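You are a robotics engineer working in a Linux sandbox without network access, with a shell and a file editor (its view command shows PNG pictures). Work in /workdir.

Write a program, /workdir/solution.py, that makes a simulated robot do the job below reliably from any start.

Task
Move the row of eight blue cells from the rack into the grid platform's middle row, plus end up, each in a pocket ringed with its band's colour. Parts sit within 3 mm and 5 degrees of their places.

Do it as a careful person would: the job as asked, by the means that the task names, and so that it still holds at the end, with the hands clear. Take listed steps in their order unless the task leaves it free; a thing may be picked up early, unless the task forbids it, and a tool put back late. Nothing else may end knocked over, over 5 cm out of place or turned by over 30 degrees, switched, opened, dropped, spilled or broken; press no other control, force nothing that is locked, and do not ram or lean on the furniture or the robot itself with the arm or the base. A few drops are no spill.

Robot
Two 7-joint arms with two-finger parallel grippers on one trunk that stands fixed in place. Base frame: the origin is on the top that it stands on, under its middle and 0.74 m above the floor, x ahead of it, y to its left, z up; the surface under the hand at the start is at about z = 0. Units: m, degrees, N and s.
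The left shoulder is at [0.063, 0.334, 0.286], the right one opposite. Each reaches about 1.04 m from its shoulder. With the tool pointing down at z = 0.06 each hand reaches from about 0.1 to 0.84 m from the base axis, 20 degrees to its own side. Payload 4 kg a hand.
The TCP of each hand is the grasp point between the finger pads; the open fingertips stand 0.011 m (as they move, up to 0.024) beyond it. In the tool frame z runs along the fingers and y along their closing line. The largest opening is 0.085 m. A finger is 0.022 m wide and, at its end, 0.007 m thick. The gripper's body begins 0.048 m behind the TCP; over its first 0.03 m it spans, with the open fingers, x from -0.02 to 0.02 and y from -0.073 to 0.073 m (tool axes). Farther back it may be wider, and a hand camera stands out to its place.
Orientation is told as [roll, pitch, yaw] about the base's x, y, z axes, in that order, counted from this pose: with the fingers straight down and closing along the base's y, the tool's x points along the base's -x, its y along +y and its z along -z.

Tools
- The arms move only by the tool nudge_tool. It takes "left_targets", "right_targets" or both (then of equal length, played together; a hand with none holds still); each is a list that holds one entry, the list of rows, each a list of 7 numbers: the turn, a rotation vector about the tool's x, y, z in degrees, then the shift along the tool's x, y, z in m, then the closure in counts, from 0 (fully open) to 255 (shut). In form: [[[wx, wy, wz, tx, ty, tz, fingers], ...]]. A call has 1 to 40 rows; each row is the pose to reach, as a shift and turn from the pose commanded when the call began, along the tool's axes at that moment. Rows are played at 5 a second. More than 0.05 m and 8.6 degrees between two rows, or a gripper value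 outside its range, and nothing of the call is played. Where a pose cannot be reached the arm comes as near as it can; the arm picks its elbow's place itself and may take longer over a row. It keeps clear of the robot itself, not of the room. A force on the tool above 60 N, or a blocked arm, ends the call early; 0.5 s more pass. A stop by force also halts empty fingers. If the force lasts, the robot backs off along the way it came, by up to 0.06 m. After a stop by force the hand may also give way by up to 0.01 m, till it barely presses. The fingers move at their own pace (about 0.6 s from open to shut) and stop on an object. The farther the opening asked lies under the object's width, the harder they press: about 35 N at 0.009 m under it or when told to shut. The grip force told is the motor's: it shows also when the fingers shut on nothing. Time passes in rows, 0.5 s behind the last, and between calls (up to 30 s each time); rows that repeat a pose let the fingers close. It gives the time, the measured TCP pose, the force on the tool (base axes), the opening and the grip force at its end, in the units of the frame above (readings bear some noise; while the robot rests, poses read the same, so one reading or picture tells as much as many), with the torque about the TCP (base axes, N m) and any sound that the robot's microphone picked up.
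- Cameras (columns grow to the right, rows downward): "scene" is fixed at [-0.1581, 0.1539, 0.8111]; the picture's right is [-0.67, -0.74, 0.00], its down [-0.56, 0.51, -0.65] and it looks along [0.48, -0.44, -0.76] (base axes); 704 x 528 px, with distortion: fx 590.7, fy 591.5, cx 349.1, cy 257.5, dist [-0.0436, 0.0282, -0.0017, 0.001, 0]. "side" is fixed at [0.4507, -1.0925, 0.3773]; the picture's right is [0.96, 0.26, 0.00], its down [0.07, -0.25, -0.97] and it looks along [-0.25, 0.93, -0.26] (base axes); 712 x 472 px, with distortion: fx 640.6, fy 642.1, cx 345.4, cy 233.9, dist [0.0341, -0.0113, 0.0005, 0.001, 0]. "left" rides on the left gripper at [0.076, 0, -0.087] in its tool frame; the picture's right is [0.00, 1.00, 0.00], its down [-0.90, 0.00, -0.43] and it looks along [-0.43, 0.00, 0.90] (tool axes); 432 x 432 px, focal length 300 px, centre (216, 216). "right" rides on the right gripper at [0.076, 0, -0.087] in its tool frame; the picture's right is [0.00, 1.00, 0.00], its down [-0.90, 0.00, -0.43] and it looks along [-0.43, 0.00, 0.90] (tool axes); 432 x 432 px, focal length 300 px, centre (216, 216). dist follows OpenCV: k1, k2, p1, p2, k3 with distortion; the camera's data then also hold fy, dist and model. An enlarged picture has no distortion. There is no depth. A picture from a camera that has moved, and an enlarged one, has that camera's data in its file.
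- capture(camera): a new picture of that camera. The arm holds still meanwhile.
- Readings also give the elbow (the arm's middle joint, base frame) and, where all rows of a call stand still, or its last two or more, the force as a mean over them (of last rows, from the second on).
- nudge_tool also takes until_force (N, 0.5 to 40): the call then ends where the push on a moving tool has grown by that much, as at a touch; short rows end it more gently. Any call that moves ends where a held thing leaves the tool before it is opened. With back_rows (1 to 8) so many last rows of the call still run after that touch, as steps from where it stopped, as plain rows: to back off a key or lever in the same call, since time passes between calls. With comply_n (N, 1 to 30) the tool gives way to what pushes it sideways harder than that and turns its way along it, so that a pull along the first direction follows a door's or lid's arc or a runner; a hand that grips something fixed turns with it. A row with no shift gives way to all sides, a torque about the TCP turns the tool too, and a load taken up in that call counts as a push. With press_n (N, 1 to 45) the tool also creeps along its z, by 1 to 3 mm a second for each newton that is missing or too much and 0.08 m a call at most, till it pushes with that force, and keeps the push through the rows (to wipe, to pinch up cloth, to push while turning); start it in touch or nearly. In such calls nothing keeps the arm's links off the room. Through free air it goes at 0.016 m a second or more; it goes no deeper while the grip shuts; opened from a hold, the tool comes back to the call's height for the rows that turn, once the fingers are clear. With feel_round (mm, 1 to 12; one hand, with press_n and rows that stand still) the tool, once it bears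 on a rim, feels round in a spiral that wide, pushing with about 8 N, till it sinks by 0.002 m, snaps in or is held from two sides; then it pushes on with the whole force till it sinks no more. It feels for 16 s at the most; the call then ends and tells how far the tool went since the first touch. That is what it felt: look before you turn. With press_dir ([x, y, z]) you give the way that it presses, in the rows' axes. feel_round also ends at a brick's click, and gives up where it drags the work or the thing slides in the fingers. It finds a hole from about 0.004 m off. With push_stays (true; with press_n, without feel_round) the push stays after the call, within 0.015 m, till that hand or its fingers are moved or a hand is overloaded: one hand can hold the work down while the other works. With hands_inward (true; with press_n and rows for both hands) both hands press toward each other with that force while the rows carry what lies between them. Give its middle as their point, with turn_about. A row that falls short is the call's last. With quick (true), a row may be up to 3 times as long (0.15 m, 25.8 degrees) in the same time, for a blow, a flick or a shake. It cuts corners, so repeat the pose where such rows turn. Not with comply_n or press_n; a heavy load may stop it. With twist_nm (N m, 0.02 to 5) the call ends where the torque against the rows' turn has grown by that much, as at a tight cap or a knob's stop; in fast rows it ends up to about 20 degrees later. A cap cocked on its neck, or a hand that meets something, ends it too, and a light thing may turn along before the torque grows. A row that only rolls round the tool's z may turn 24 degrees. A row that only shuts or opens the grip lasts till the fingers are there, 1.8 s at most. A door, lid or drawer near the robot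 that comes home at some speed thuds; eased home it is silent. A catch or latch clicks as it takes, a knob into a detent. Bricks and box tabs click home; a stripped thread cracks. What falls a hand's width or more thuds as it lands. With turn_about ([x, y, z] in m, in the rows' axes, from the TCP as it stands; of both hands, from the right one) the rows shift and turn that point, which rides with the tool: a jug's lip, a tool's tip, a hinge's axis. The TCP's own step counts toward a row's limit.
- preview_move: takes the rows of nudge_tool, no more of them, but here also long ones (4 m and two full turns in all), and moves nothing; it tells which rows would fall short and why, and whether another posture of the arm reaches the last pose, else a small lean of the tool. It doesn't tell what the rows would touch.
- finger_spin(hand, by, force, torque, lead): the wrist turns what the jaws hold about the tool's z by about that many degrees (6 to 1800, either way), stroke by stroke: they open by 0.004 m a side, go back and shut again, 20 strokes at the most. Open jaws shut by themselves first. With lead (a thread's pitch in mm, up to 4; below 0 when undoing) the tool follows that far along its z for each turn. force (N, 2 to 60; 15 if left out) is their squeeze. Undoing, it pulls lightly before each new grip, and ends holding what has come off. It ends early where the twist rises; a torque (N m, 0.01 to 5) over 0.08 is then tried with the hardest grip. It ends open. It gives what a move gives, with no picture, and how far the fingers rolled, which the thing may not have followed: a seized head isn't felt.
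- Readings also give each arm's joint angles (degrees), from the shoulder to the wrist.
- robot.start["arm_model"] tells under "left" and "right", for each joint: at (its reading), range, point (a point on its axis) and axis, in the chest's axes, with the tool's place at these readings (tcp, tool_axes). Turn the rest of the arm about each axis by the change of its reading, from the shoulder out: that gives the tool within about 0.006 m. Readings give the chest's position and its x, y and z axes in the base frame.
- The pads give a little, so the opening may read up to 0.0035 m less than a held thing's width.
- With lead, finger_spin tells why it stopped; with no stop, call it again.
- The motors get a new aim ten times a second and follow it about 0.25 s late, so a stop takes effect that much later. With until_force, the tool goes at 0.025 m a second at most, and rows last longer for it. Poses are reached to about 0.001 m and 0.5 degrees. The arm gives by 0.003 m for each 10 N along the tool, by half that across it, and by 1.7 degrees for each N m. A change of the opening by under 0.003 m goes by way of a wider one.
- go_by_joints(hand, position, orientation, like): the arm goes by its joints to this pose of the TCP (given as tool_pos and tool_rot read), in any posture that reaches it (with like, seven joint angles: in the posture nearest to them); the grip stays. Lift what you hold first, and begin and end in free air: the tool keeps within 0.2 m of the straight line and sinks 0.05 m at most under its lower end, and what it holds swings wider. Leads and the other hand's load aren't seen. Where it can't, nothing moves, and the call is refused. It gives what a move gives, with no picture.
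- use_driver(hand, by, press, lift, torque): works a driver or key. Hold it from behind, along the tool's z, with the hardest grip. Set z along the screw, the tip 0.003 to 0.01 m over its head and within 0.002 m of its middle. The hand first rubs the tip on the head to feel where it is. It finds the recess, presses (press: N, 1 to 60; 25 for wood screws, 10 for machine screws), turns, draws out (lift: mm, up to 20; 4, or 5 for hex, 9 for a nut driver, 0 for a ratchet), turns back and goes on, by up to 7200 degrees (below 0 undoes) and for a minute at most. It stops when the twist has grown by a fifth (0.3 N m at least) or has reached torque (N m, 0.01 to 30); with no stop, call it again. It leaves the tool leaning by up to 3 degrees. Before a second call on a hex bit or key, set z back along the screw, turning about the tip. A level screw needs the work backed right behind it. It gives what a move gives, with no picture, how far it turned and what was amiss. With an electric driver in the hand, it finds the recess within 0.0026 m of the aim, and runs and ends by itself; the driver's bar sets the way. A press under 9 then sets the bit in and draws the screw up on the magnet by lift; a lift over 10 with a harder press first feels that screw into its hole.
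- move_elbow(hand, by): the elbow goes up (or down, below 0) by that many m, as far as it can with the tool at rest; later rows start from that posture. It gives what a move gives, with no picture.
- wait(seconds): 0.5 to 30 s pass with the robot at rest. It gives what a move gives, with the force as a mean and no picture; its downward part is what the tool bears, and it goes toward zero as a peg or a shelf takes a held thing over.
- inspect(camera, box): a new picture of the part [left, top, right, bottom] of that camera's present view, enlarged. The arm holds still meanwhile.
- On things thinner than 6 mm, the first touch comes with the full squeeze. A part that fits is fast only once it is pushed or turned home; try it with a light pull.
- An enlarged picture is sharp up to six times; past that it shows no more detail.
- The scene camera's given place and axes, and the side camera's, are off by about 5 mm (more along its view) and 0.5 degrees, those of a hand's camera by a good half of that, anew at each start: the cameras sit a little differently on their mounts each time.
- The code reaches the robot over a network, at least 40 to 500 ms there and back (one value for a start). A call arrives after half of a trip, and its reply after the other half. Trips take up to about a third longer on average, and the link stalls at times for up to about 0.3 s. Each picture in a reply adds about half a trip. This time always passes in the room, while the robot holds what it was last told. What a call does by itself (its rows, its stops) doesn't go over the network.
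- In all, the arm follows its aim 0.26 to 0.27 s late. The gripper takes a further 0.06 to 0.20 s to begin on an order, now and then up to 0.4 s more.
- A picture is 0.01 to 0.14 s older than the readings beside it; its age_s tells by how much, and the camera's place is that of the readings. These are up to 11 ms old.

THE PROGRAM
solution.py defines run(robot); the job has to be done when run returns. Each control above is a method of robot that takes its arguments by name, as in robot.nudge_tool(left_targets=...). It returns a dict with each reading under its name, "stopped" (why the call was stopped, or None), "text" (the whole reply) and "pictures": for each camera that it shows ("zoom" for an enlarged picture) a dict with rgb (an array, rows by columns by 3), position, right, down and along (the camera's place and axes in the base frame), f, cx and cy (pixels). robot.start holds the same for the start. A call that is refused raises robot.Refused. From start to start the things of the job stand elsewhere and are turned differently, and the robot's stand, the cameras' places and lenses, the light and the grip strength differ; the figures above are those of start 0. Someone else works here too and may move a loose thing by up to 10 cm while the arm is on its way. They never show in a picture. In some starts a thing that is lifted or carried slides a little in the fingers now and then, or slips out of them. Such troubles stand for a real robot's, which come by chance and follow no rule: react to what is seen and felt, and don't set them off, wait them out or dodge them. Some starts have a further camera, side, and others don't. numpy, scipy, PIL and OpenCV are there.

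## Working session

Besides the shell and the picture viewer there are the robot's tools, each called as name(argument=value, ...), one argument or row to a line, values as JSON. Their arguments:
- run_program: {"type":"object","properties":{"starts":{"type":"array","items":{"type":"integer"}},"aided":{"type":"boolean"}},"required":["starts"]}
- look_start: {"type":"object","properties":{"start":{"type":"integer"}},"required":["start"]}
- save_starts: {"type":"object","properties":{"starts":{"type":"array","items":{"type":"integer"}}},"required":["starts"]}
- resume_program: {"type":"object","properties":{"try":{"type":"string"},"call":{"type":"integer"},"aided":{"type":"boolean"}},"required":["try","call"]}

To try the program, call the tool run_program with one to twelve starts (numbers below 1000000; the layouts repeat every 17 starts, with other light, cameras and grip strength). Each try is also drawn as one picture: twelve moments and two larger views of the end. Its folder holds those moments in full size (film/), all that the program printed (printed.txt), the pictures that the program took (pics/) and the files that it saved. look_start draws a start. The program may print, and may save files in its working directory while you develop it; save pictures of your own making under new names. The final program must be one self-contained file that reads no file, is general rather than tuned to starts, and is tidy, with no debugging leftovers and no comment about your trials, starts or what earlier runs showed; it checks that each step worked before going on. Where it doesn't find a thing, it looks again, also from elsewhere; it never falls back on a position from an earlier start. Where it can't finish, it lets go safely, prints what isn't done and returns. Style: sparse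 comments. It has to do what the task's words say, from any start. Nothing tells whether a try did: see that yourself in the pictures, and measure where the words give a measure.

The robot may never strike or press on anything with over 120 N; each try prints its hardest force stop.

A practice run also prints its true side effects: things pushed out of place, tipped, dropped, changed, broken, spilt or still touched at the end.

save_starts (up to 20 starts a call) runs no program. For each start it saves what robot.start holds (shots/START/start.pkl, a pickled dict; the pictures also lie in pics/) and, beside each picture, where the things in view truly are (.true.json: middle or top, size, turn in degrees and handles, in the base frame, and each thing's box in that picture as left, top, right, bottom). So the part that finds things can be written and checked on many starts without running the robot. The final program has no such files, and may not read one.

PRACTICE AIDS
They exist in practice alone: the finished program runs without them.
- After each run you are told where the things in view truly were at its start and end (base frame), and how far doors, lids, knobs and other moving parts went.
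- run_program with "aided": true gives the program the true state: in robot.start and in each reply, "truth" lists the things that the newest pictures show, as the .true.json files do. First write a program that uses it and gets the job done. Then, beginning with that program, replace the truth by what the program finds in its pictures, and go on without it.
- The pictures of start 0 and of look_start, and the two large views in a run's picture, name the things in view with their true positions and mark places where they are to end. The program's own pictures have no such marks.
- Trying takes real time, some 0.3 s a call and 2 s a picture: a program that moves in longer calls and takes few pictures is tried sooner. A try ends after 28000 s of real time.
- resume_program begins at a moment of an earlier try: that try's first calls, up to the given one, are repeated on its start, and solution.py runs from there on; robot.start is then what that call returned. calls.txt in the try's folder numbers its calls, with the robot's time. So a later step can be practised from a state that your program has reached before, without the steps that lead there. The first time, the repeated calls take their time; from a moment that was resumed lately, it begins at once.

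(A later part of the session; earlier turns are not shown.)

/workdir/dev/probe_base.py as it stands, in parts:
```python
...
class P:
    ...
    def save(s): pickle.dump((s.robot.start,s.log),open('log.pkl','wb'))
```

run_program(
  starts=[221,222,223,224,225,226,227,228,229,230],
)

```text
start 221: the program ran to its end; ended at 714 s after 375 calls; force stops 0; side effects: none; picture: runs/019_start221/film.png
truly, at the start (base frame, m): green-banded cell middle [0.031, -0.098, 0.016], turned 70.0 degrees; red-banded cell middle [0.211, -0.288, 0.035], turned 54.0 degrees; white-banded cell middle [0.081, -0.185, 0.035], turned -144.0 degrees; yellow-banded cell middle [0.346, -0.425, 0.035], turned 93.0 degrees; white-banded cell middle [0.16, -0.226, 0.035], turned 92.0 degrees; red-banded cell middle [0.33, -0.206, 0.047], turned -110.0 degrees; green-banded cell middle [0.216, -0.087, 0.047], turned 68.0 degrees; yellow-banded cell middle [0.257, -0.38, 0.016], turned -33.0 degrees; leaflet middle [0.558, 0.054, 0.133], turned -53.0 degrees; cell rack middle [0.262, -0.233, 0.02], turned -45.0 degrees
truly, at the end (base frame, m): green-banded cell middle [0.418, -0.171, 0.047], turned -110.0 degrees; red-banded cell middle [0.294, -0.046, 0.047], turned 11.0 degrees; white-banded cell middle [0.48, -0.233, 0.047], turned -140.0 degrees; yellow-banded cell middle [0.324, -0.078, 0.047], turned 44.0 degrees; white-banded cell middle [0.449, -0.201, 0.047], turned 6.0 degrees; red-banded cell middle [0.262, -0.014, 0.047], turned -115.0 degrees; green-banded cell middle [0.387, -0.139, 0.047], turned 19.0 degrees; yellow-banded cell middle [0.356, -0.108, 0.047], turned -18.0 degrees; cell rack middle [0.262, -0.233, 0.02], turned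 -45.0 degrees; leaflet middle [0.558, 0.054, 0.133], turned -53.0 degrees
Looking again: the cell has slipped out of the fingers
Done: all eight cells are in place.

start 222: the program ran to its end; ended at 379 s after 243 calls; force stops 0; side effects: none; picture: runs/019_start222/film.png
truly, at the start (base frame, m): green-banded cell middle [0.43, 0.081, 0.044], turned 42.0 degrees; red-banded cell middle [0.265, 0.224, 0.035], turned -38.0 degrees; white-banded cell middle [0.184, 0.217, 0.035], turned -169.0 degrees; yellow-banded cell middle [0.344, 0.184, 0.035], turned 42.0 degrees; white-banded cell middle [0.078, 0.196, 0.035], turned -109.0 degrees; red-banded cell middle [0.538, 0.173, 0.035], turned 59.0 degrees; green-banded cell middle [0.348, 0.08, 0.044], turned 162.0 degrees; yellow-banded cell middle [0.259, 0.063, 0.047], turned -77.0 degrees; cell rack middle [0.3, 0.13, 0.02], turned -180.0 degrees; leaflet middle [0.415, -0.3, 0.133], turned -163.0 degrees
truly, at the end (base frame, m): green-banded cell middle [0.233, -0.025, 0.047], turned -24.0 degrees; red-banded cell middle [0.41, -0.026, 0.047], turned -54.0 degrees; white-banded cell middle [0.146, -0.024, 0.047], turned -167.0 degrees; yellow-banded cell middle [0.321, -0.025, 0.047], turned -27.0 degrees; white-banded cell middle [0.191, -0.025, 0.047], turned -27.0 degrees; red-banded cell middle [0.454, -0.025, 0.047], turned 60.0 degrees; green-banded cell middle [0.279, -0.025, 0.047], turned 88.0 degrees; yellow-banded cell middle [0.367, -0.025, 0.047], turned -19.0 degrees; cell rack middle [0.3, 0.131, 0.02], turned -180.0 degrees; leaflet middle [0.415, -0.3, 0.133], turned -163.0 degrees
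Done: all eight cells are in place.

start 223: the program ran to its end; ended at 436 s after 244 calls; force stops 0; side effects: none; picture: runs/019_start223/film.png
truly, at the start (base frame, m): green-banded cell middle [0.189, -0.229, 0.035], turned -125.0 degrees; red-banded cell middle [0.328, -0.226, 0.035], turned -14.0 degrees; white-banded cell middle [0.391, -0.081, 0.044], turned 80.0 degrees; yellow-banded cell middle [0.308, -0.08, 0.044], turned -95.0 degrees; white-banded cell middle [0.218, -0.06, 0.047], turned 73.0 degrees; red-banded cell middle [0.39, -0.194, 0.035], turned 104.0 degrees; green-banded cell middle [0.259, -0.229, 0.035], turned 123.0 degrees; yellow-banded cell middle [0.503, -0.191, 0.035], turned 13.0 degrees; leaflet middle [0.426, 0.23, 0.133], turned -2.0 degrees; cell rack middle [0.3, -0.131, 0.02], turned 0.0 degrees
truly, at the end (base frame, m): green-banded cell middle [0.365, 0.025, 0.047], turned -130.0 degrees; red-banded cell middle [0.191, 0.025, 0.047], turned -11.0 degrees; white-banded cell middle [0.454, 0.025, 0.047], turned 1.0 degrees; yellow-banded cell middle [0.278, 0.025, 0.047], turned -166.0 degrees; white-banded cell middle [0.41, 0.024, 0.047], turned 19.0 degrees; red-banded cell middle [0.147, 0.025, 0.047], turned 82.0 degrees; green-banded cell middle [0.322, 0.024, 0.047], turned 123.0 degrees; yellow-banded cell middle [0.233, 0.025, 0.047], turned -49.0 degrees; cell rack middle [0.3, -0.131, 0.02], turned 0.0 degrees; leaflet middle [0.426, 0.23, 0.133], turned -2.0 degrees
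Done: all eight cells are in place.

start 224: the program ran to its end; ended at 445 s after 268 calls; force stops 0; side effects: none; picture: runs/019_start224/film.png
truly, at the start (base frame, m): green-banded cell middle [0.24, 0.212, 0.044], turned 65.0 degrees; red-banded cell middle [0.191, 0.346, 0.035], turned -153.0 degrees; white-banded cell middle [0.442, 0.422, 0.035], turned -1.0 degrees; yellow-banded cell middle [0.339, 0.504, 0.035], turned -73.0 degrees; white-banded cell middle [0.177, 0.116, 0.047], turned 114.0 degrees; red-banded cell middle [0.272, 0.402, 0.035], turned 118.0 degrees; green-banded cell middle [0.314, 0.263, 0.047], turned 36.0 degrees; yellow-banded cell middle [0.149, 0.306, 0.035], turned -41.0 degrees; leaflet middle [0.574, 0.04, 0.133], turned -140.0 degrees; cell rack middle [0.261, 0.304, 0.02], turned -135.0 degrees
truly, at the end (base frame, m): green-banded cell middle [0.324, 0.148, 0.047], turned -175.0 degrees; red-banded cell middle [0.45, 0.272, 0.047], turned 97.0 degrees; white-banded cell middle [0.293, 0.117, 0.047], turned 39.0 degrees; yellow-banded cell middle [0.418, 0.241, 0.047], turned -84.0 degrees; white-banded cell middle [0.262, 0.086, 0.047], turned 69.0 degrees; red-banded cell middle [0.481, 0.304, 0.047], turned 117.0 degrees; green-banded cell middle [0.355, 0.179, 0.047], turned 89.0 degrees; yellow-banded cell middle [0.387, 0.21, 0.047], turned -161.0 degrees; cell rack middle [0.261, 0.304, 0.02], turned -135.0 degrees; leaflet middle [0.574, 0.04, 0.133], turned -140.0 degrees
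Done: all eight cells are in place.

start 225: the program ran to its end; ended at 570 s after 311 calls; force stops 0; side effects: none; picture: runs/019_start225/film.png
truly, at the start (base frame, m): green-banded cell middle [0.339, 0.43, 0.035], turned 89.0 degrees; red-banded cell middle [0.301, 0.358, 0.035], turned 59.0 degrees; white-banded cell middle [0.422, 0.298, 0.047], turned -97.0 degrees; yellow-banded cell middle [0.409, 0.472, 0.035], turned -37.0 degrees; white-banded cell middle [0.277, 0.179, 0.044], turned 59.0 degrees; red-banded cell middle [0.355, 0.256, 0.045], turned -129.0 degrees; green-banded cell middle [0.159, 0.196, 0.035], turned -23.0 degrees; yellow-banded cell middle [0.213, 0.309, 0.035], turned -117.0 degrees; leaflet middle [0.631, -0.037, 0.133], turned -124.0 degrees; cell rack middle [0.332, 0.304, 0.02], turned -135.0 degrees; red tape roll middle [0.339, -0.269, 0.007], turned -135.0 degrees
truly, at the end (base frame, m): green-banded cell middle [0.426, 0.179, 0.047], turned 87.0 degrees; red-banded cell middle [0.551, 0.303, 0.047], turned 53.0 degrees; white-banded cell middle [0.365, 0.116, 0.047], turned -133.0 degrees; yellow-banded cell middle [0.489, 0.241, 0.047], turned 23.0 degrees; white-banded cell middle [0.333, 0.086, 0.047], turned -14.0 degrees; red-banded cell middle [0.52, 0.272, 0.047], turned 177.0 degrees; green-banded cell middle [0.396, 0.148, 0.047], turned -120.0 degrees; yellow-banded cell middle [0.457, 0.21, 0.047], turned 123.0 degrees; cell rack middle [0.332, 0.304, 0.02], turned -135.0 degrees; leaflet middle [0.631, -0.037, 0.133], turned -124.0 degrees; red tape roll middle [0.339, -0.269, 0.007], turned -135.0 degrees
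Looking again: the cell has slipped out of the fingers
Looking again: the cell has slipped out of the fingers
Done: all eight cells are in place.

start 226: the program ran to its end; ended at 430 s after 239 calls; force stops 0; side effects: none; picture: runs/019_start226/film.png
truly, at the start (base frame, m): green-banded cell middle [0.44, 0.354, 0.035], turned -52.0 degrees; red-banded cell middle [0.261, 0.313, 0.035], turned 60.0 degrees; white-banded cell middle [0.397, 0.397, 0.035], turned 28.0 degrees; yellow-banded cell middle [0.293, 0.373, 0.035], turned 51.0 degrees; white-banded cell middle [0.223, 0.276, 0.035], turned 141.0 degrees; red-banded cell middle [0.279, 0.149, 0.047], turned 169.0 degrees; green-banded cell middle [0.062, 0.11, 0.035], turned -88.0 degrees; yellow-banded cell middle [0.151, 0.206, 0.035], turned 45.0 degrees; leaflet middle [0.53, -0.15, 0.133], turned -138.0 degrees; cell rack middle [0.262, 0.233, 0.02], turned -135.0 degrees
truly, at the end (base frame, m): green-banded cell middle [0.355, 0.107, 0.047], turned -32.0 degrees; red-banded cell middle [0.449, 0.202, 0.047], turned -28.0 degrees; white-banded cell middle [0.293, 0.046, 0.047], turned 24.0 degrees; yellow-banded cell middle [0.417, 0.171, 0.047], turned -13.0 degrees; white-banded cell middle [0.263, 0.015, 0.047], turned 73.0 degrees; red-banded cell middle [0.48, 0.232, 0.047], turned 168.0 degrees; green-banded cell middle [0.325, 0.077, 0.047], turned -115.0 degrees; yellow-banded cell middle [0.387, 0.139, 0.047], turned -23.0 degrees; cell rack middle [0.262, 0.233, 0.02], turned -135.0 degrees; leaflet middle [0.53, -0.15, 0.133], turned -138.0 degrees
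Done: all eight cells are in place.

start 227: the program ran to its end; ended at 449 s after 250 calls; force stops 0; side effects: none; picture: runs/019_start227/film.png
truly, at the start (base frame, m): green-banded cell middle [0.165, -0.131, 0.043], turned -39.0 degrees; red-banded cell middle [0.47, -0.27, 0.035], turned 76.0 degrees; white-banded cell middle [0.187, -0.261, 0.035], turned -143.0 degrees; yellow-banded cell middle [0.348, -0.109, 0.047], turned 56.0 degrees; white-banded cell middle [0.266, -0.131, 0.044], turned -81.0 degrees; red-banded cell middle [0.424, -0.13, 0.044], turned -16.0 degrees; green-banded cell middle [0.245, -0.268, 0.035], turned -161.0 degrees; yellow-banded cell middle [0.378, -0.278, 0.035], turned 68.0 degrees; leaflet middle [0.445, 0.217, 0.133], turned -2.0 degrees; cell rack middle [0.35, -0.181, 0.02], turned 0.0 degrees; red tape roll middle [0.75, 0.23, 0.007], turned 0.0 degrees
truly, at the end (base frame, m): green-banded cell middle [0.416, -0.025, 0.047], turned -153.0 degrees; red-banded cell middle [0.197, -0.025, 0.047], turned 74.0 degrees; white-banded cell middle [0.46, -0.025, 0.047], turned 170.0 degrees; yellow-banded cell middle [0.284, -0.024, 0.047], turned 88.0 degrees; white-banded cell middle [0.503, -0.025, 0.047], turned 167.0 degrees; red-banded cell middle [0.239, -0.025, 0.047], turned -89.0 degrees; green-banded cell middle [0.371, -0.025, 0.047], turned -166.0 degrees; yellow-banded cell middle [0.328, -0.026, 0.047], turned 67.0 degrees; cell rack middle [0.35, -0.181, 0.02], turned 0.0 degrees; leaflet middle [0.445, 0.217, 0.133], turned -2.0 degrees
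Done: all eight cells are in place.

start 228: the program ran to its end; ended at 411 s after 230 calls; force stops 0; side effects: none; picture: runs/019_start228/film.png
truly, at the start (base frame, m): green-banded cell middle [0.611, 0.177, 0.035], turned -144.0 degrees; red-banded cell middle [0.548, 0.243, 0.035], turned -52.0 degrees; white-banded cell middle [0.177, 0.163, 0.035], turned 94.0 degrees; yellow-banded cell middle [0.479, 0.254, 0.035], turned 97.0 degrees; white-banded cell middle [0.347, 0.131, 0.044], turned -167.0 degrees; red-banded cell middle [0.421, 0.113, 0.047], turned -158.0 degrees; green-banded cell middle [0.229, 0.131, 0.043], turned -101.0 degrees; yellow-banded cell middle [0.16, 0.231, 0.035], turned 164.0 degrees; leaflet middle [0.464, -0.225, 0.133], turned -180.0 degrees; cell rack middle [0.4, 0.181, 0.02], turned 180.0 degrees
truly, at the end (base frame, m): green-banded cell middle [0.378, 0.026, 0.047], turned -144.0 degrees; red-banded cell middle [0.51, 0.025, 0.047], turned -104.0 degrees; white-banded cell middle [0.29, 0.026, 0.047], turned 116.0 degrees; yellow-banded cell middle [0.466, 0.025, 0.047], turned 57.0 degrees; white-banded cell middle [0.247, 0.025, 0.047], turned 115.0 degrees; red-banded cell middle [0.553, 0.025, 0.047], turned -158.0 degrees; green-banded cell middle [0.335, 0.025, 0.047], turned -25.0 degrees; yellow-banded cell middle [0.423, 0.025, 0.047], turned 70.0 degrees; cell rack middle [0.4, 0.181, 0.02], turned 180.0 degrees; leaflet middle [0.464, -0.225, 0.133], turned -180.0 degrees
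Done: all eight cells are in place.

start 229: the program ran to its end; ended at 399 s after 236 calls; force stops 0; side effects: none; picture: runs/019_start229/film.png
truly, at the start (base frame, m): green-banded cell middle [0.281, -0.131, 0.044], turned 114.0 degrees; red-banded cell middle [0.407, -0.254, 0.035], turned 99.0 degrees; white-banded cell middle [0.176, -0.246, 0.035], turned 66.0 degrees; yellow-banded cell middle [0.274, -0.266, 0.035], turned -16.0 degrees; white-banded cell middle [0.142, -0.138, 0.035], turned 62.0 degrees; red-banded cell middle [0.221, -0.131, 0.044], turned 45.0 degrees; green-banded cell middle [0.54, -0.237, 0.035], turned -123.0 degrees; yellow-banded cell middle [0.461, -0.274, 0.035], turned -75.0 degrees; cell rack middle [0.35, -0.181, 0.02], turned 0.0 degrees; leaflet middle [0.437, 0.198, 0.133], turned 6.0 degrees
truly, at the end (base frame, m): green-banded cell middle [0.416, -0.025, 0.047], turned 30.0 degrees; red-banded cell middle [0.196, -0.026, 0.047], turned 99.0 degrees; white-banded cell middle [0.503, -0.025, 0.047], turned -4.0 degrees; yellow-banded cell middle [0.328, -0.024, 0.047], turned -13.0 degrees; white-banded cell middle [0.459, -0.025, 0.047], turned 51.0 degrees; red-banded cell middle [0.24, -0.025, 0.047], turned -12.0 degrees; green-banded cell middle [0.373, -0.025, 0.047], turned -61.0 degrees; yellow-banded cell middle [0.284, -0.026, 0.047], turned -28.0 degrees; cell rack middle [0.35, -0.181, 0.02], turned 0.0 degrees; leaflet middle [0.437, 0.198, 0.133], turned 6.0 degrees
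Done: all eight cells are in place.

start 230: the program ran to its end; ended at 735 s after 375 calls; force stops 0; side effects: none; picture: runs/019_start230/film.png
truly, at the start (base frame, m): green-banded cell middle [0.075, -0.099, 0.035], turned 116.0 degrees; red-banded cell middle [0.286, -0.211, 0.035], turned 36.0 degrees; white-banded cell middle [0.091, -0.203, 0.035], turned 48.0 degrees; yellow-banded cell middle [0.37, -0.202, 0.035], turned 155.0 degrees; white-banded cell middle [0.339, -0.063, 0.047], turned -96.0 degrees; red-banded cell middle [0.51, -0.157, 0.035], turned 30.0 degrees; green-banded cell middle [0.236, -0.08, 0.044], turned -58.0 degrees; yellow-banded cell middle [0.454, -0.13, 0.053], turned 14.0 degrees; cell rack middle [0.3, -0.13, 0.02], turned 0.0 degrees; leaflet middle [0.418, 0.347, 0.133], turned -5.0 degrees
truly, at the end (base frame, m): green-banded cell middle [0.321, 0.025, 0.047], turned 179.0 degrees; red-banded cell middle [0.189, 0.025, 0.047], turned 11.0 degrees; white-banded cell middle [0.453, 0.025, 0.047], turned -37.0 degrees; yellow-banded cell middle [0.278, 0.024, 0.047], turned 74.0 degrees; white-banded cell middle [0.409, 0.025, 0.047], turned -47.0 degrees; red-banded cell middle [0.147, 0.025, 0.047], turned 27.0 degrees; green-banded cell middle [0.366, 0.025, 0.047], turned 81.0 degrees; yellow-banded cell middle [0.234, 0.024, 0.047], turned 32.0 degrees; cell rack middle [0.3, -0.131, 0.02], turned 0.0 degrees; leaflet middle [0.418, 0.347, 0.133], turned -5.0 degrees
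Looking again: the cell has slipped out of the fingers
Looking again: the cell has slipped out of the fingers
Done: all eight cells are in place.
```

```bash
cd /workdir; ls runs/019_start221 runs/019_start221/film | head -30; ls runs/019_start221/pics | tail -8; cat > dev/ends.py <<'E'
import sys,glob,os
from PIL import Image,ImageDraw
runs=sys.argv[1:]; W=5 if len(runs)>8 else 4
out=Image.new('RGB',(W*400,((len(runs)+W-1)//W)*400))
for i,r in enumerate(runs):
    p=sorted(f for f in glob.glob(r+'/pics/*.png') if 'scene' not in f and 'side' not in f)
    im=Image.open(p[-4]).convert('RGB').resize((400,400)); ImageDraw.Draw(im).text((4,4),r.split('start')[-1],fill='red')
    out.paste(im,(i%W*400,i//W*400))
out.save('/workdir/view/a.png')
E
python3 dev/ends.py runs/019_start*
```

```text
runs/019_start221:
calls.txt
film
film.png
pics
printed.txt
solution.py

runs/019_start221/film:
00_0s.png
01_28s.png
02_71s.png
03_96s.png
04_120s.png
05_174s.png
06_221s.png
07_307s.png
08_388s.png
09_481s.png
10_661s.png
11_714s.png
410_right.json
410_right.png
415_right.json
415_right.png
419_right.json
419_right.png
423_right.json
423_right.png
```

View /workdir/view/a.png

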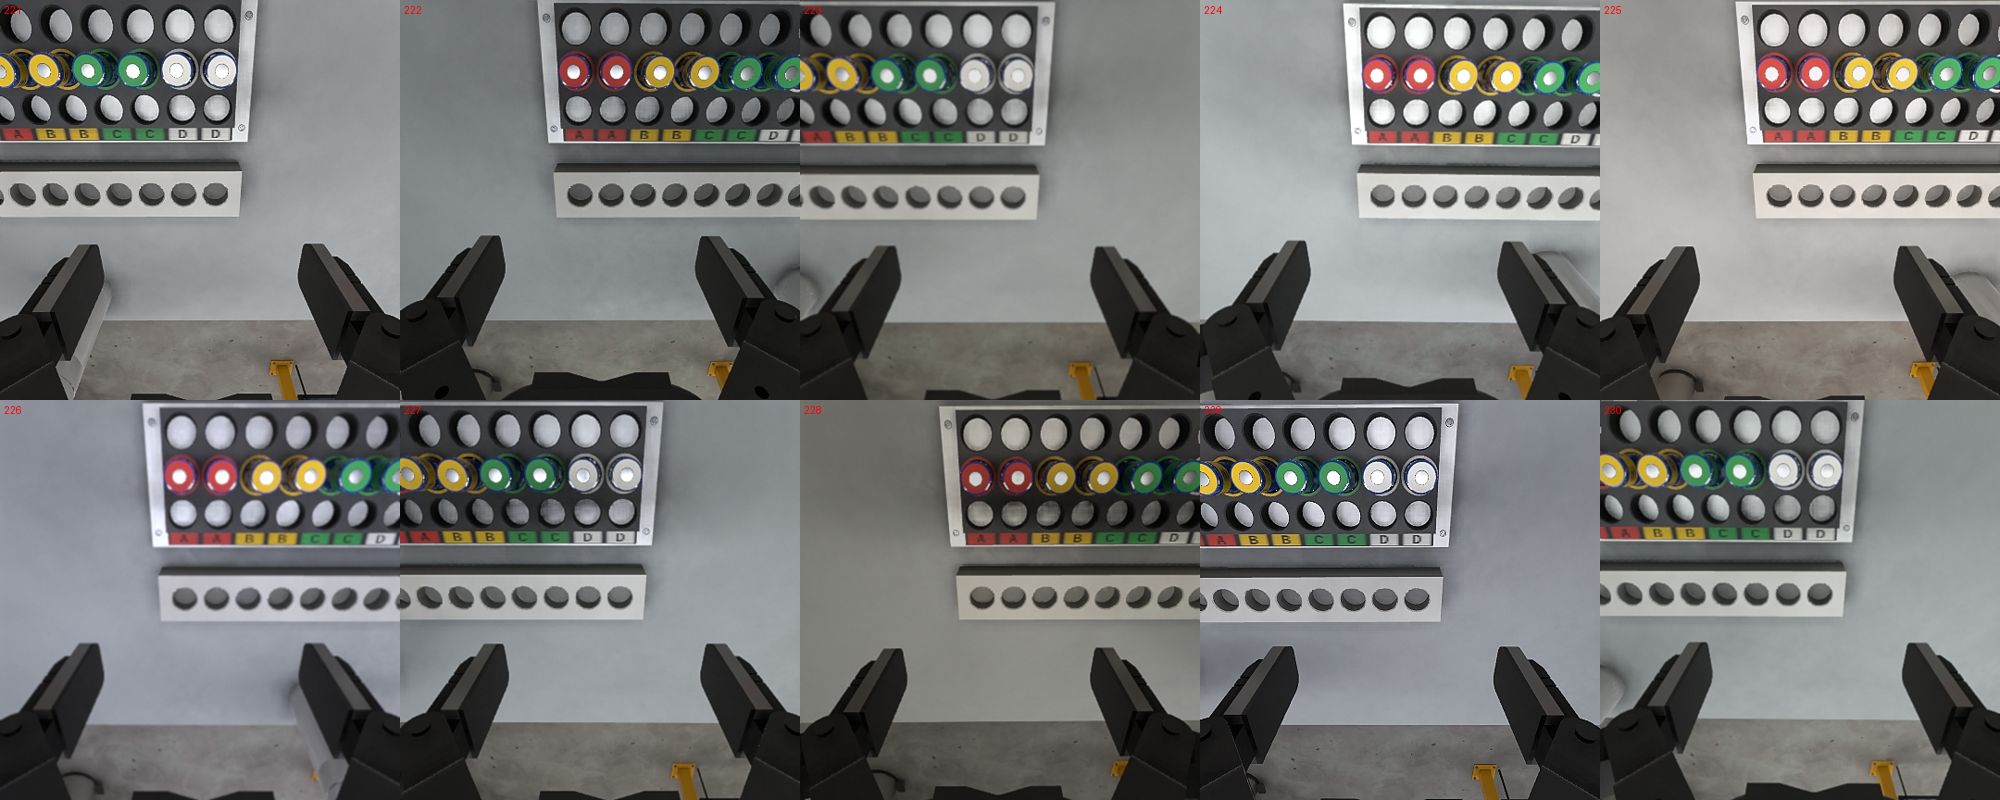

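```bash
cd /workdir; sed -i 's/p\[-4\]/p[int(os.environ.get("K",-4))]/' dev/ends.py; K=-1 python3 dev/ends.py runs/019_start*
```

```text
(no output)
```

View /workdir/view/a.png

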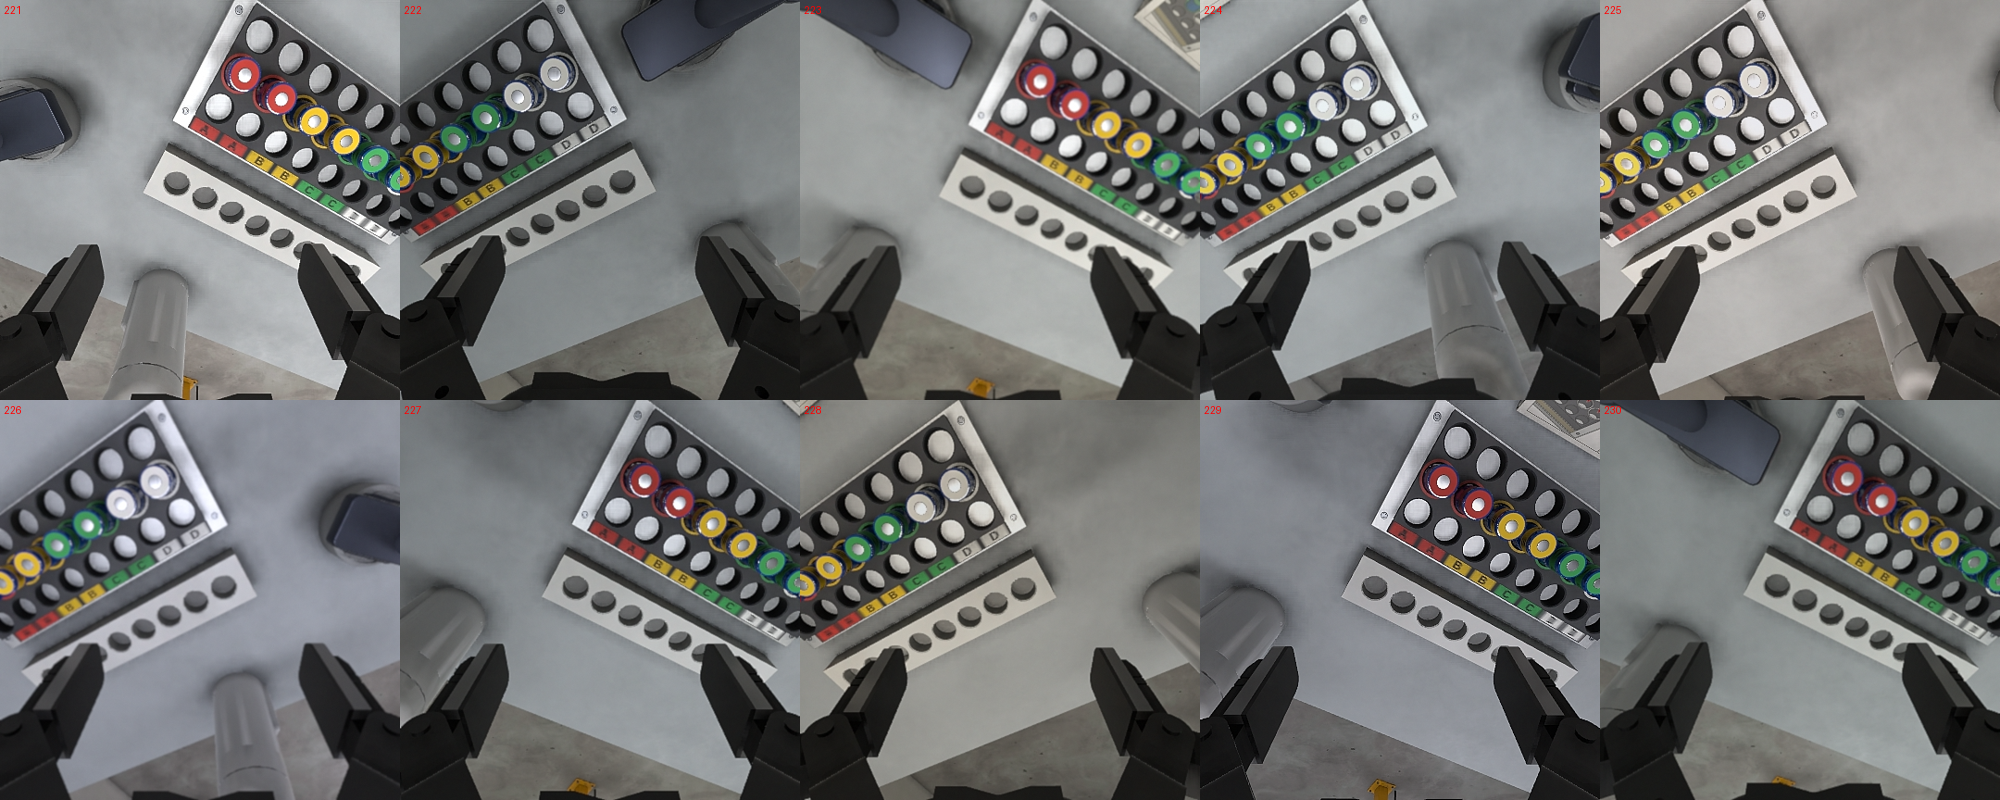

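run_program(
  starts=[231,232,233,234,235,236,237,238,247,255],
)

```text
start 231: the program ran to its end; ended at 628 s after 309 calls; force stops 0; side effects: none; picture: runs/020_start231/film.png
truly, at the start (base frame, m): green-banded cell middle [0.643, 0.211, 0.035], turned 44.0 degrees; red-banded cell middle [0.263, 0.238, 0.035], turned 43.0 degrees; white-banded cell middle [0.574, 0.257, 0.035], turned -120.0 degrees; yellow-banded cell middle [0.401, 0.249, 0.035], turned -174.0 degrees; white-banded cell middle [0.426, 0.131, 0.044], turned 100.0 degrees; red-banded cell middle [0.28, 0.131, 0.044], turned 103.0 degrees; green-banded cell middle [0.517, 0.273, 0.035], turned 18.0 degrees; yellow-banded cell middle [0.489, 0.131, 0.044], turned -59.0 degrees; leaflet middle [0.427, -0.244, 0.133], turned 177.0 degrees; cell rack middle [0.4, 0.181, 0.02], turned 180.0 degrees
truly, at the end (base frame, m): green-banded cell middle [0.334, 0.026, 0.047], turned 61.0 degrees; red-banded cell middle [0.554, 0.025, 0.047], turned 30.0 degrees; white-banded cell middle [0.29, 0.026, 0.047], turned -145.0 degrees; yellow-banded cell middle [0.465, 0.025, 0.047], turned -101.0 degrees; white-banded cell middle [0.247, 0.025, 0.047], turned 29.0 degrees; red-banded cell middle [0.511, 0.025, 0.047], turned 34.0 degrees; green-banded cell middle [0.378, 0.025, 0.047], turned 16.0 degrees; yellow-banded cell middle [0.421, 0.025, 0.047], turned 36.0 degrees; cell rack middle [0.4, 0.182, 0.02], turned -180.0 degrees; leaflet middle [0.427, -0.244, 0.133], turned 177.0 degrees
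Looking again: the cell has slipped out of the fingers
Looking again: the cell has slipped out of the fingers
Done: all eight cells are in place.

start 232: the program ran to its end; ended at 389 s after 238 calls; force stops 0; side effects: none; picture: runs/020_start232/film.png
truly, at the start (base frame, m): green-banded cell middle [0.354, 0.061, 0.047], turned -155.0 degrees; red-banded cell middle [0.396, 0.225, 0.035], turned -105.0 degrees; white-banded cell middle [0.144, 0.215, 0.035], turned 51.0 degrees; yellow-banded cell middle [0.281, 0.184, 0.035], turned -84.0 degrees; white-banded cell middle [0.343, 0.222, 0.035], turned 8.0 degrees; red-banded cell middle [0.505, 0.151, 0.035], turned -5.0 degrees; green-banded cell middle [0.082, 0.135, 0.035], turned -40.0 degrees; yellow-banded cell middle [0.154, 0.057, 0.047], turned 33.0 degrees; cell rack middle [0.3, 0.13, 0.02], turned -180.0 degrees; leaflet middle [0.393, -0.341, 0.133], turned -177.0 degrees
truly, at the end (base frame, m): green-banded cell middle [0.278, -0.025, 0.047], turned 157.0 degrees; red-banded cell middle [0.454, -0.025, 0.047], turned -104.0 degrees; white-banded cell middle [0.146, -0.026, 0.047], turned 102.0 degrees; yellow-banded cell middle [0.322, -0.026, 0.047], turned -143.0 degrees; white-banded cell middle [0.19, -0.024, 0.047], turned 9.0 degrees; red-banded cell middle [0.41, -0.025, 0.047], turned -3.0 degrees; green-banded cell middle [0.234, -0.025, 0.047], turned 172.0 degrees; yellow-banded cell middle [0.366, -0.025, 0.047], turned 75.0 degrees; cell rack middle [0.3, 0.13, 0.02], turned -180.0 degrees; leaflet middle [0.393, -0.341, 0.133], turned -177.0 degrees
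Done: all eight cells are in place.

start 233: the program ran to its end; ended at 6324 s after 2684 calls; force stops 0; side effects: none; picture: runs/020_start233/film.png
truly, at the start (base frame, m): green-banded cell middle [0.37, 0.277, 0.035], turned -71.0 degrees; red-banded cell middle [0.564, 0.139, 0.035], turned 61.0 degrees; white-banded cell middle [0.161, 0.132, 0.043], turned -30.0 degrees; yellow-banded cell middle [0.275, 0.247, 0.035], turned -128.0 degrees; white-banded cell middle [0.136, 0.245, 0.035], turned 7.0 degrees; red-banded cell middle [0.515, 0.265, 0.035], turned 86.0 degrees; green-banded cell middle [0.426, 0.239, 0.035], turned -40.0 degrees; yellow-banded cell middle [0.27, 0.131, 0.044], turned -24.0 degrees; cell rack middle [0.35, 0.181, 0.02], turned 180.0 degrees; leaflet middle [0.418, -0.239, 0.133], turned 169.0 degrees
truly, at the end (base frame, m): green-banded cell middle [0.37, 0.277, 0.035], turned -71.0 degrees; red-banded cell middle [0.504, 0.025, 0.047], turned 9.0 degrees; white-banded cell middle [0.161, 0.132, 0.043], turned -30.0 degrees; yellow-banded cell middle [0.417, 0.025, 0.047], turned -110.0 degrees; white-banded cell middle [0.136, 0.245, 0.035], turned 7.0 degrees; red-banded cell middle [0.534, 0.293, 0.035], turned 67.0 degrees; green-banded cell middle [0.426, 0.239, 0.035], turned -40.0 degrees; yellow-banded cell middle [0.512, 0.392, 0.035], turned 26.0 degrees; cell rack middle [0.35, 0.181, 0.02], turned 180.0 degrees; leaflet middle [0.418, -0.239, 0.133], turned 169.0 degrees
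Looking again: a move was stopped or fell short
Looking again: the cell isn't seen in its pocket
Looking again: the cell isn't seen in its pocket
Looking again: the platform is no longer where it was
Looking again: the cell isn't seen in its pocket
Looking again: the cell isn't seen in its pocket
Looking again: the platform is no longer where it was
Looking again: a move was stopped or fell short
Looking again: the cell isn't seen in its pocket
Looking again: the cell isn't seen in its pocket
Looking again: a move was stopped or fell short
Looking again: a move was stopped or fell short
Looking again: a move was stopped or fell short
Looking again: a move was stopped or fell short
Looking again: a move was stopped or fell short
Looking again: a move was stopped or fell short
Not done: these pockets lack their cells: red, red, yellow, yellow, green, green, white, white.

start 234: the program ran to its end; ended at 389 s after 243 calls; force stops 0; side effects: none; picture: runs/020_start234/film.png
truly, at the start (base frame, m): green-banded cell middle [0.312, -0.39, 0.035], turned -157.0 degrees; red-banded cell middle [0.118, -0.162, 0.035], turned -50.0 degrees; white-banded cell middle [0.213, -0.267, 0.035], turned 75.0 degrees; yellow-banded cell middle [0.092, -0.051, 0.035], turned 47.0 degrees; white-banded cell middle [0.436, -0.411, 0.035], turned -95.0 degrees; red-banded cell middle [0.247, -0.149, 0.044], turned 110.0 degrees; green-banded cell middle [0.274, -0.337, 0.035], turned 54.0 degrees; yellow-banded cell middle [0.371, -0.342, 0.053], turned -31.0 degrees; leaflet middle [0.555, 0.119, 0.133], turned -56.0 degrees; cell rack middle [0.262, -0.233, 0.02], turned -45.0 degrees
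truly, at the end (base frame, m): green-banded cell middle [0.387, -0.14, 0.047], turned 174.0 degrees; red-banded cell middle [0.263, -0.015, 0.047], turned -55.0 degrees; white-banded cell middle [0.48, -0.233, 0.047], turned 7.0 degrees; yellow-banded cell middle [0.355, -0.108, 0.047], turned 24.0 degrees; white-banded cell middle [0.449, -0.202, 0.047], turned -34.0 degrees; red-banded cell middle [0.293, -0.045, 0.047], turned 33.0 degrees; green-banded cell middle [0.418, -0.17, 0.047], turned -5.0 degrees; yellow-banded cell middle [0.324, -0.077, 0.047], turned -15.0 degrees; cell rack middle [0.262, -0.233, 0.02], turned -45.0 degrees; leaflet middle [0.555, 0.119, 0.133], turned -56.0 degrees
Done: all eight cells are in place.

start 235: the program ran to its end; ended at 373 s after 242 calls; force stops 0; side effects: none; picture: runs/020_start235/film.png
truly, at the start (base frame, m): green-banded cell middle [0.523, 0.46, 0.035], turned -75.0 degrees; red-banded cell middle [0.328, 0.393, 0.035], turned 111.0 degrees; white-banded cell middle [0.275, 0.327, 0.035], turned -64.0 degrees; yellow-banded cell middle [0.459, 0.36, 0.044], turned 82.0 degrees; white-banded cell middle [0.207, 0.308, 0.035], turned 58.0 degrees; red-banded cell middle [0.395, 0.21, 0.047], turned -175.0 degrees; green-banded cell middle [0.156, 0.262, 0.035], turned 51.0 degrees; yellow-banded cell middle [0.143, 0.195, 0.035], turned -55.0 degrees; leaflet middle [0.621, 0.01, 0.133], turned -127.0 degrees; cell rack middle [0.332, 0.304, 0.02], turned -135.0 degrees; red tape roll middle [0.339, -0.269, 0.007], turned -135.0 degrees
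truly, at the end (base frame, m): green-banded cell middle [0.426, 0.179, 0.047], turned -75.0 degrees; red-banded cell middle [0.52, 0.273, 0.047], turned -180.0 degrees; white-banded cell middle [0.365, 0.117, 0.047], turned -139.0 degrees; yellow-banded cell middle [0.489, 0.242, 0.047], turned 171.0 degrees; white-banded cell middle [0.334, 0.086, 0.047], turned -47.0 degrees; red-banded cell middle [0.55, 0.304, 0.047], turned -175.0 degrees; green-banded cell middle [0.395, 0.148, 0.047], turned 2.0 degrees; yellow-banded cell middle [0.457, 0.211, 0.047], turned -60.0 degrees; cell rack middle [0.332, 0.304, 0.02], turned -135.0 degrees; leaflet middle [0.621, 0.01, 0.133], turned -127.0 degrees; red tape roll middle [0.339, -0.269, 0.007], turned -135.0 degrees
Done: all eight cells are in place.

start 236: the program ran to its end; ended at 599 s after 369 calls; force stops 0; side effects: none; picture: runs/020_start236/film.png
truly, at the start (base frame, m): green-banded cell middle [0.161, -0.062, 0.047], turned -120.0 degrees; red-banded cell middle [0.361, -0.204, 0.035], turned -54.0 degrees; white-banded cell middle [0.037, -0.075, 0.016], turned -75.0 degrees; yellow-banded cell middle [0.293, -0.058, 0.047], turned -117.0 degrees; white-banded cell middle [0.417, -0.08, 0.044], turned 167.0 degrees; red-banded cell middle [0.46, -0.205, 0.035], turned -137.0 degrees; green-banded cell middle [0.269, -0.207, 0.035], turned -132.0 degrees; yellow-banded cell middle [0.53, -0.189, 0.035], turned 51.0 degrees; leaflet middle [0.427, 0.228, 0.133], turned -1.0 degrees; red tape roll middle [0.7, 0.28, 0.007], turned 0.0 degrees; cell rack middle [0.3, -0.13, 0.02], turned 0.0 degrees; yellow tape roll middle [0.785, 0.28, 0.007], turned 0.0 degrees
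truly, at the end (base frame, m): green-banded cell middle [0.322, 0.025, 0.047], turned -158.0 degrees; red-banded cell middle [0.189, 0.025, 0.047], turned 35.0 degrees; white-banded cell middle [0.454, 0.024, 0.047], turned -27.0 degrees; yellow-banded cell middle [0.278, 0.024, 0.047], turned -78.0 degrees; white-banded cell middle [0.41, 0.025, 0.047], turned 68.0 degrees; red-banded cell middle [0.146, 0.025, 0.047], turned -147.0 degrees; green-banded cell middle [0.366, 0.025, 0.047], turned -176.0 degrees; yellow-banded cell middle [0.234, 0.025, 0.047], turned 45.0 degrees; cell rack middle [0.3, -0.13, 0.02], turned 0.0 degrees; leaflet middle [0.427, 0.228, 0.133], turned -1.0 degrees
Looking again: a move was stopped or fell short
Looking again: the cell has slipped out of the fingers
Done: all eight cells are in place.

start 237: the program ran to its end; ended at 359 s after 240 calls; force stops 0; side effects: none; picture: runs/020_start237/film.png
truly, at the start (base frame, m): green-banded cell middle [0.384, 0.271, 0.035], turned 153.0 degrees; red-banded cell middle [0.155, 0.243, 0.035], turned -129.0 degrees; white-banded cell middle [0.473, 0.256, 0.035], turned 98.0 degrees; yellow-banded cell middle [0.2, 0.114, 0.047], turned -117.0 degrees; white-banded cell middle [0.215, 0.251, 0.035], turned -160.0 degrees; red-banded cell middle [0.292, 0.109, 0.047], turned 145.0 degrees; green-banded cell middle [0.537, 0.259, 0.035], turned -33.0 degrees; yellow-banded cell middle [0.318, 0.243, 0.035], turned 24.0 degrees; leaflet middle [0.403, -0.232, 0.133], turned 170.0 degrees; cell rack middle [0.35, 0.18, 0.02], turned -180.0 degrees
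truly, at the end (base frame, m): green-banded cell middle [0.283, 0.025, 0.047], turned 154.0 degrees; red-banded cell middle [0.461, 0.026, 0.047], turned -114.0 degrees; white-banded cell middle [0.24, 0.026, 0.047], turned 58.0 degrees; yellow-banded cell middle [0.415, 0.025, 0.047], turned -59.0 degrees; white-banded cell middle [0.196, 0.026, 0.047], turned -100.0 degrees; red-banded cell middle [0.504, 0.026, 0.047], turned 141.0 degrees; green-banded cell middle [0.327, 0.025, 0.047], turned -43.0 degrees; yellow-banded cell middle [0.373, 0.025, 0.047], turned -38.0 degrees; cell rack middle [0.35, 0.18, 0.02], turned -180.0 degrees; leaflet middle [0.403, -0.232, 0.133], turned 170.0 degrees
Done: all eight cells are in place.

start 238: the program ran to its end; ended at 754 s after 396 calls; force stops 0; side effects: none; picture: runs/020_start238/film.png
truly, at the start (base frame, m): green-banded cell middle [0.031, -0.098, 0.016], turned 70.0 degrees; red-banded cell middle [0.211, -0.288, 0.035], turned 54.0 degrees; white-banded cell middle [0.081, -0.185, 0.035], turned -144.0 degrees; yellow-banded cell middle [0.346, -0.425, 0.035], turned 93.0 degrees; white-banded cell middle [0.16, -0.226, 0.035], turned 92.0 degrees; red-banded cell middle [0.33, -0.206, 0.047], turned -110.0 degrees; green-banded cell middle [0.216, -0.087, 0.047], turned 68.0 degrees; yellow-banded cell middle [0.257, -0.38, 0.016], turned -33.0 degrees; leaflet middle [0.558, 0.054, 0.133], turned -53.0 degrees; cell rack middle [0.262, -0.233, 0.02], turned -45.0 degrees
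truly, at the end (base frame, m): green-banded cell middle [0.419, -0.17, 0.047], turned -112.0 degrees; red-banded cell middle [0.293, -0.045, 0.047], turned 8.0 degrees; white-banded cell middle [0.48, -0.233, 0.047], turned -129.0 degrees; yellow-banded cell middle [0.325, -0.078, 0.047], turned 33.0 degrees; white-banded cell middle [0.449, -0.202, 0.047], turned 4.0 degrees; red-banded cell middle [0.262, -0.014, 0.047], turned -114.0 degrees; green-banded cell middle [0.387, -0.139, 0.047], turned 15.0 degrees; yellow-banded cell middle [0.356, -0.107, 0.047], turned -18.0 degrees; cell rack middle [0.262, -0.233, 0.02], turned -45.0 degrees; leaflet middle [0.558, 0.054, 0.133], turned -53.0 degrees
Looking again: the cell has slipped out of the fingers
Done: all eight cells are in place.

start 247: the program ran to its end; ended at 794 s after 393 calls; force stops 0; side effects: none; picture: runs/020_start247/film.png
truly, at the start (base frame, m): green-banded cell middle [0.075, -0.099, 0.035], turned 116.0 degrees; red-banded cell middle [0.286, -0.211, 0.035], turned 36.0 degrees; white-banded cell middle [0.091, -0.203, 0.035], turned 48.0 degrees; yellow-banded cell middle [0.37, -0.202, 0.035], turned 155.0 degrees; white-banded cell middle [0.339, -0.063, 0.047], turned -96.0 degrees; red-banded cell middle [0.51, -0.157, 0.035], turned 30.0 degrees; green-banded cell middle [0.236, -0.08, 0.044], turned -58.0 degrees; yellow-banded cell middle [0.454, -0.13, 0.053], turned 14.0 degrees; cell rack middle [0.3, -0.13, 0.02], turned 0.0 degrees; leaflet middle [0.418, 0.347, 0.133], turned -5.0 degrees
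truly, at the end (base frame, m): green-banded cell middle [0.366, 0.024, 0.047], turned 179.0 degrees; red-banded cell middle [0.19, 0.025, 0.047], turned 10.0 degrees; white-banded cell middle [0.454, 0.024, 0.047], turned -172.0 degrees; yellow-banded cell middle [0.278, 0.025, 0.047], turned 95.0 degrees; white-banded cell middle [0.41, 0.025, 0.047], turned -47.0 degrees; red-banded cell middle [0.146, 0.025, 0.047], turned 29.0 degrees; green-banded cell middle [0.322, 0.026, 0.047], turned -129.0 degrees; yellow-banded cell middle [0.234, 0.024, 0.047], turned 14.0 degrees; cell rack middle [0.3, -0.13, 0.02], turned 0.0 degrees; leaflet middle [0.418, 0.347, 0.133], turned -5.0 degrees
Looking again: the cell has slipped out of the fingers
Looking again: the cell has slipped out of the fingers
Done: all eight cells are in place.

start 255: the program ran to its end; ended at 641 s after 365 calls; force stops 0; side effects: none; picture: runs/020_start255/film.png
truly, at the start (base frame, m): green-banded cell middle [0.031, -0.098, 0.016], turned 70.0 degrees; red-banded cell middle [0.211, -0.288, 0.035], turned 54.0 degrees; white-banded cell middle [0.081, -0.185, 0.035], turned -144.0 degrees; yellow-banded cell middle [0.346, -0.425, 0.035], turned 93.0 degrees; white-banded cell middle [0.16, -0.226, 0.035], turned 92.0 degrees; red-banded cell middle [0.33, -0.206, 0.047], turned -110.0 degrees; green-banded cell middle [0.216, -0.087, 0.047], turned 68.0 degrees; yellow-banded cell middle [0.257, -0.38, 0.016], turned -33.0 degrees; leaflet middle [0.558, 0.054, 0.133], turned -53.0 degrees
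truly, at the end (base frame, m): green-banded cell middle [0.418, -0.17, 0.047], turned -116.0 degrees; red-banded cell middle [0.293, -0.045, 0.047], turned 16.0 degrees; white-banded cell middle [0.48, -0.233, 0.047], turned -129.0 degrees; yellow-banded cell middle [0.325, -0.077, 0.047], turned 33.0 degrees; white-banded cell middle [0.449, -0.202, 0.047], turned 7.0 degrees; red-banded cell middle [0.262, -0.015, 0.047], turned -113.0 degrees; green-banded cell middle [0.386, -0.139, 0.047], turned 25.0 degrees; yellow-banded cell middle [0.356, -0.108, 0.047], turned -17.0 degrees; cell rack middle [0.262, -0.233, 0.02], turned -45.0 degrees; leaflet middle [0.558, 0.054, 0.133], turned -53.0 degrees
Done: all eight cells are in place.
```

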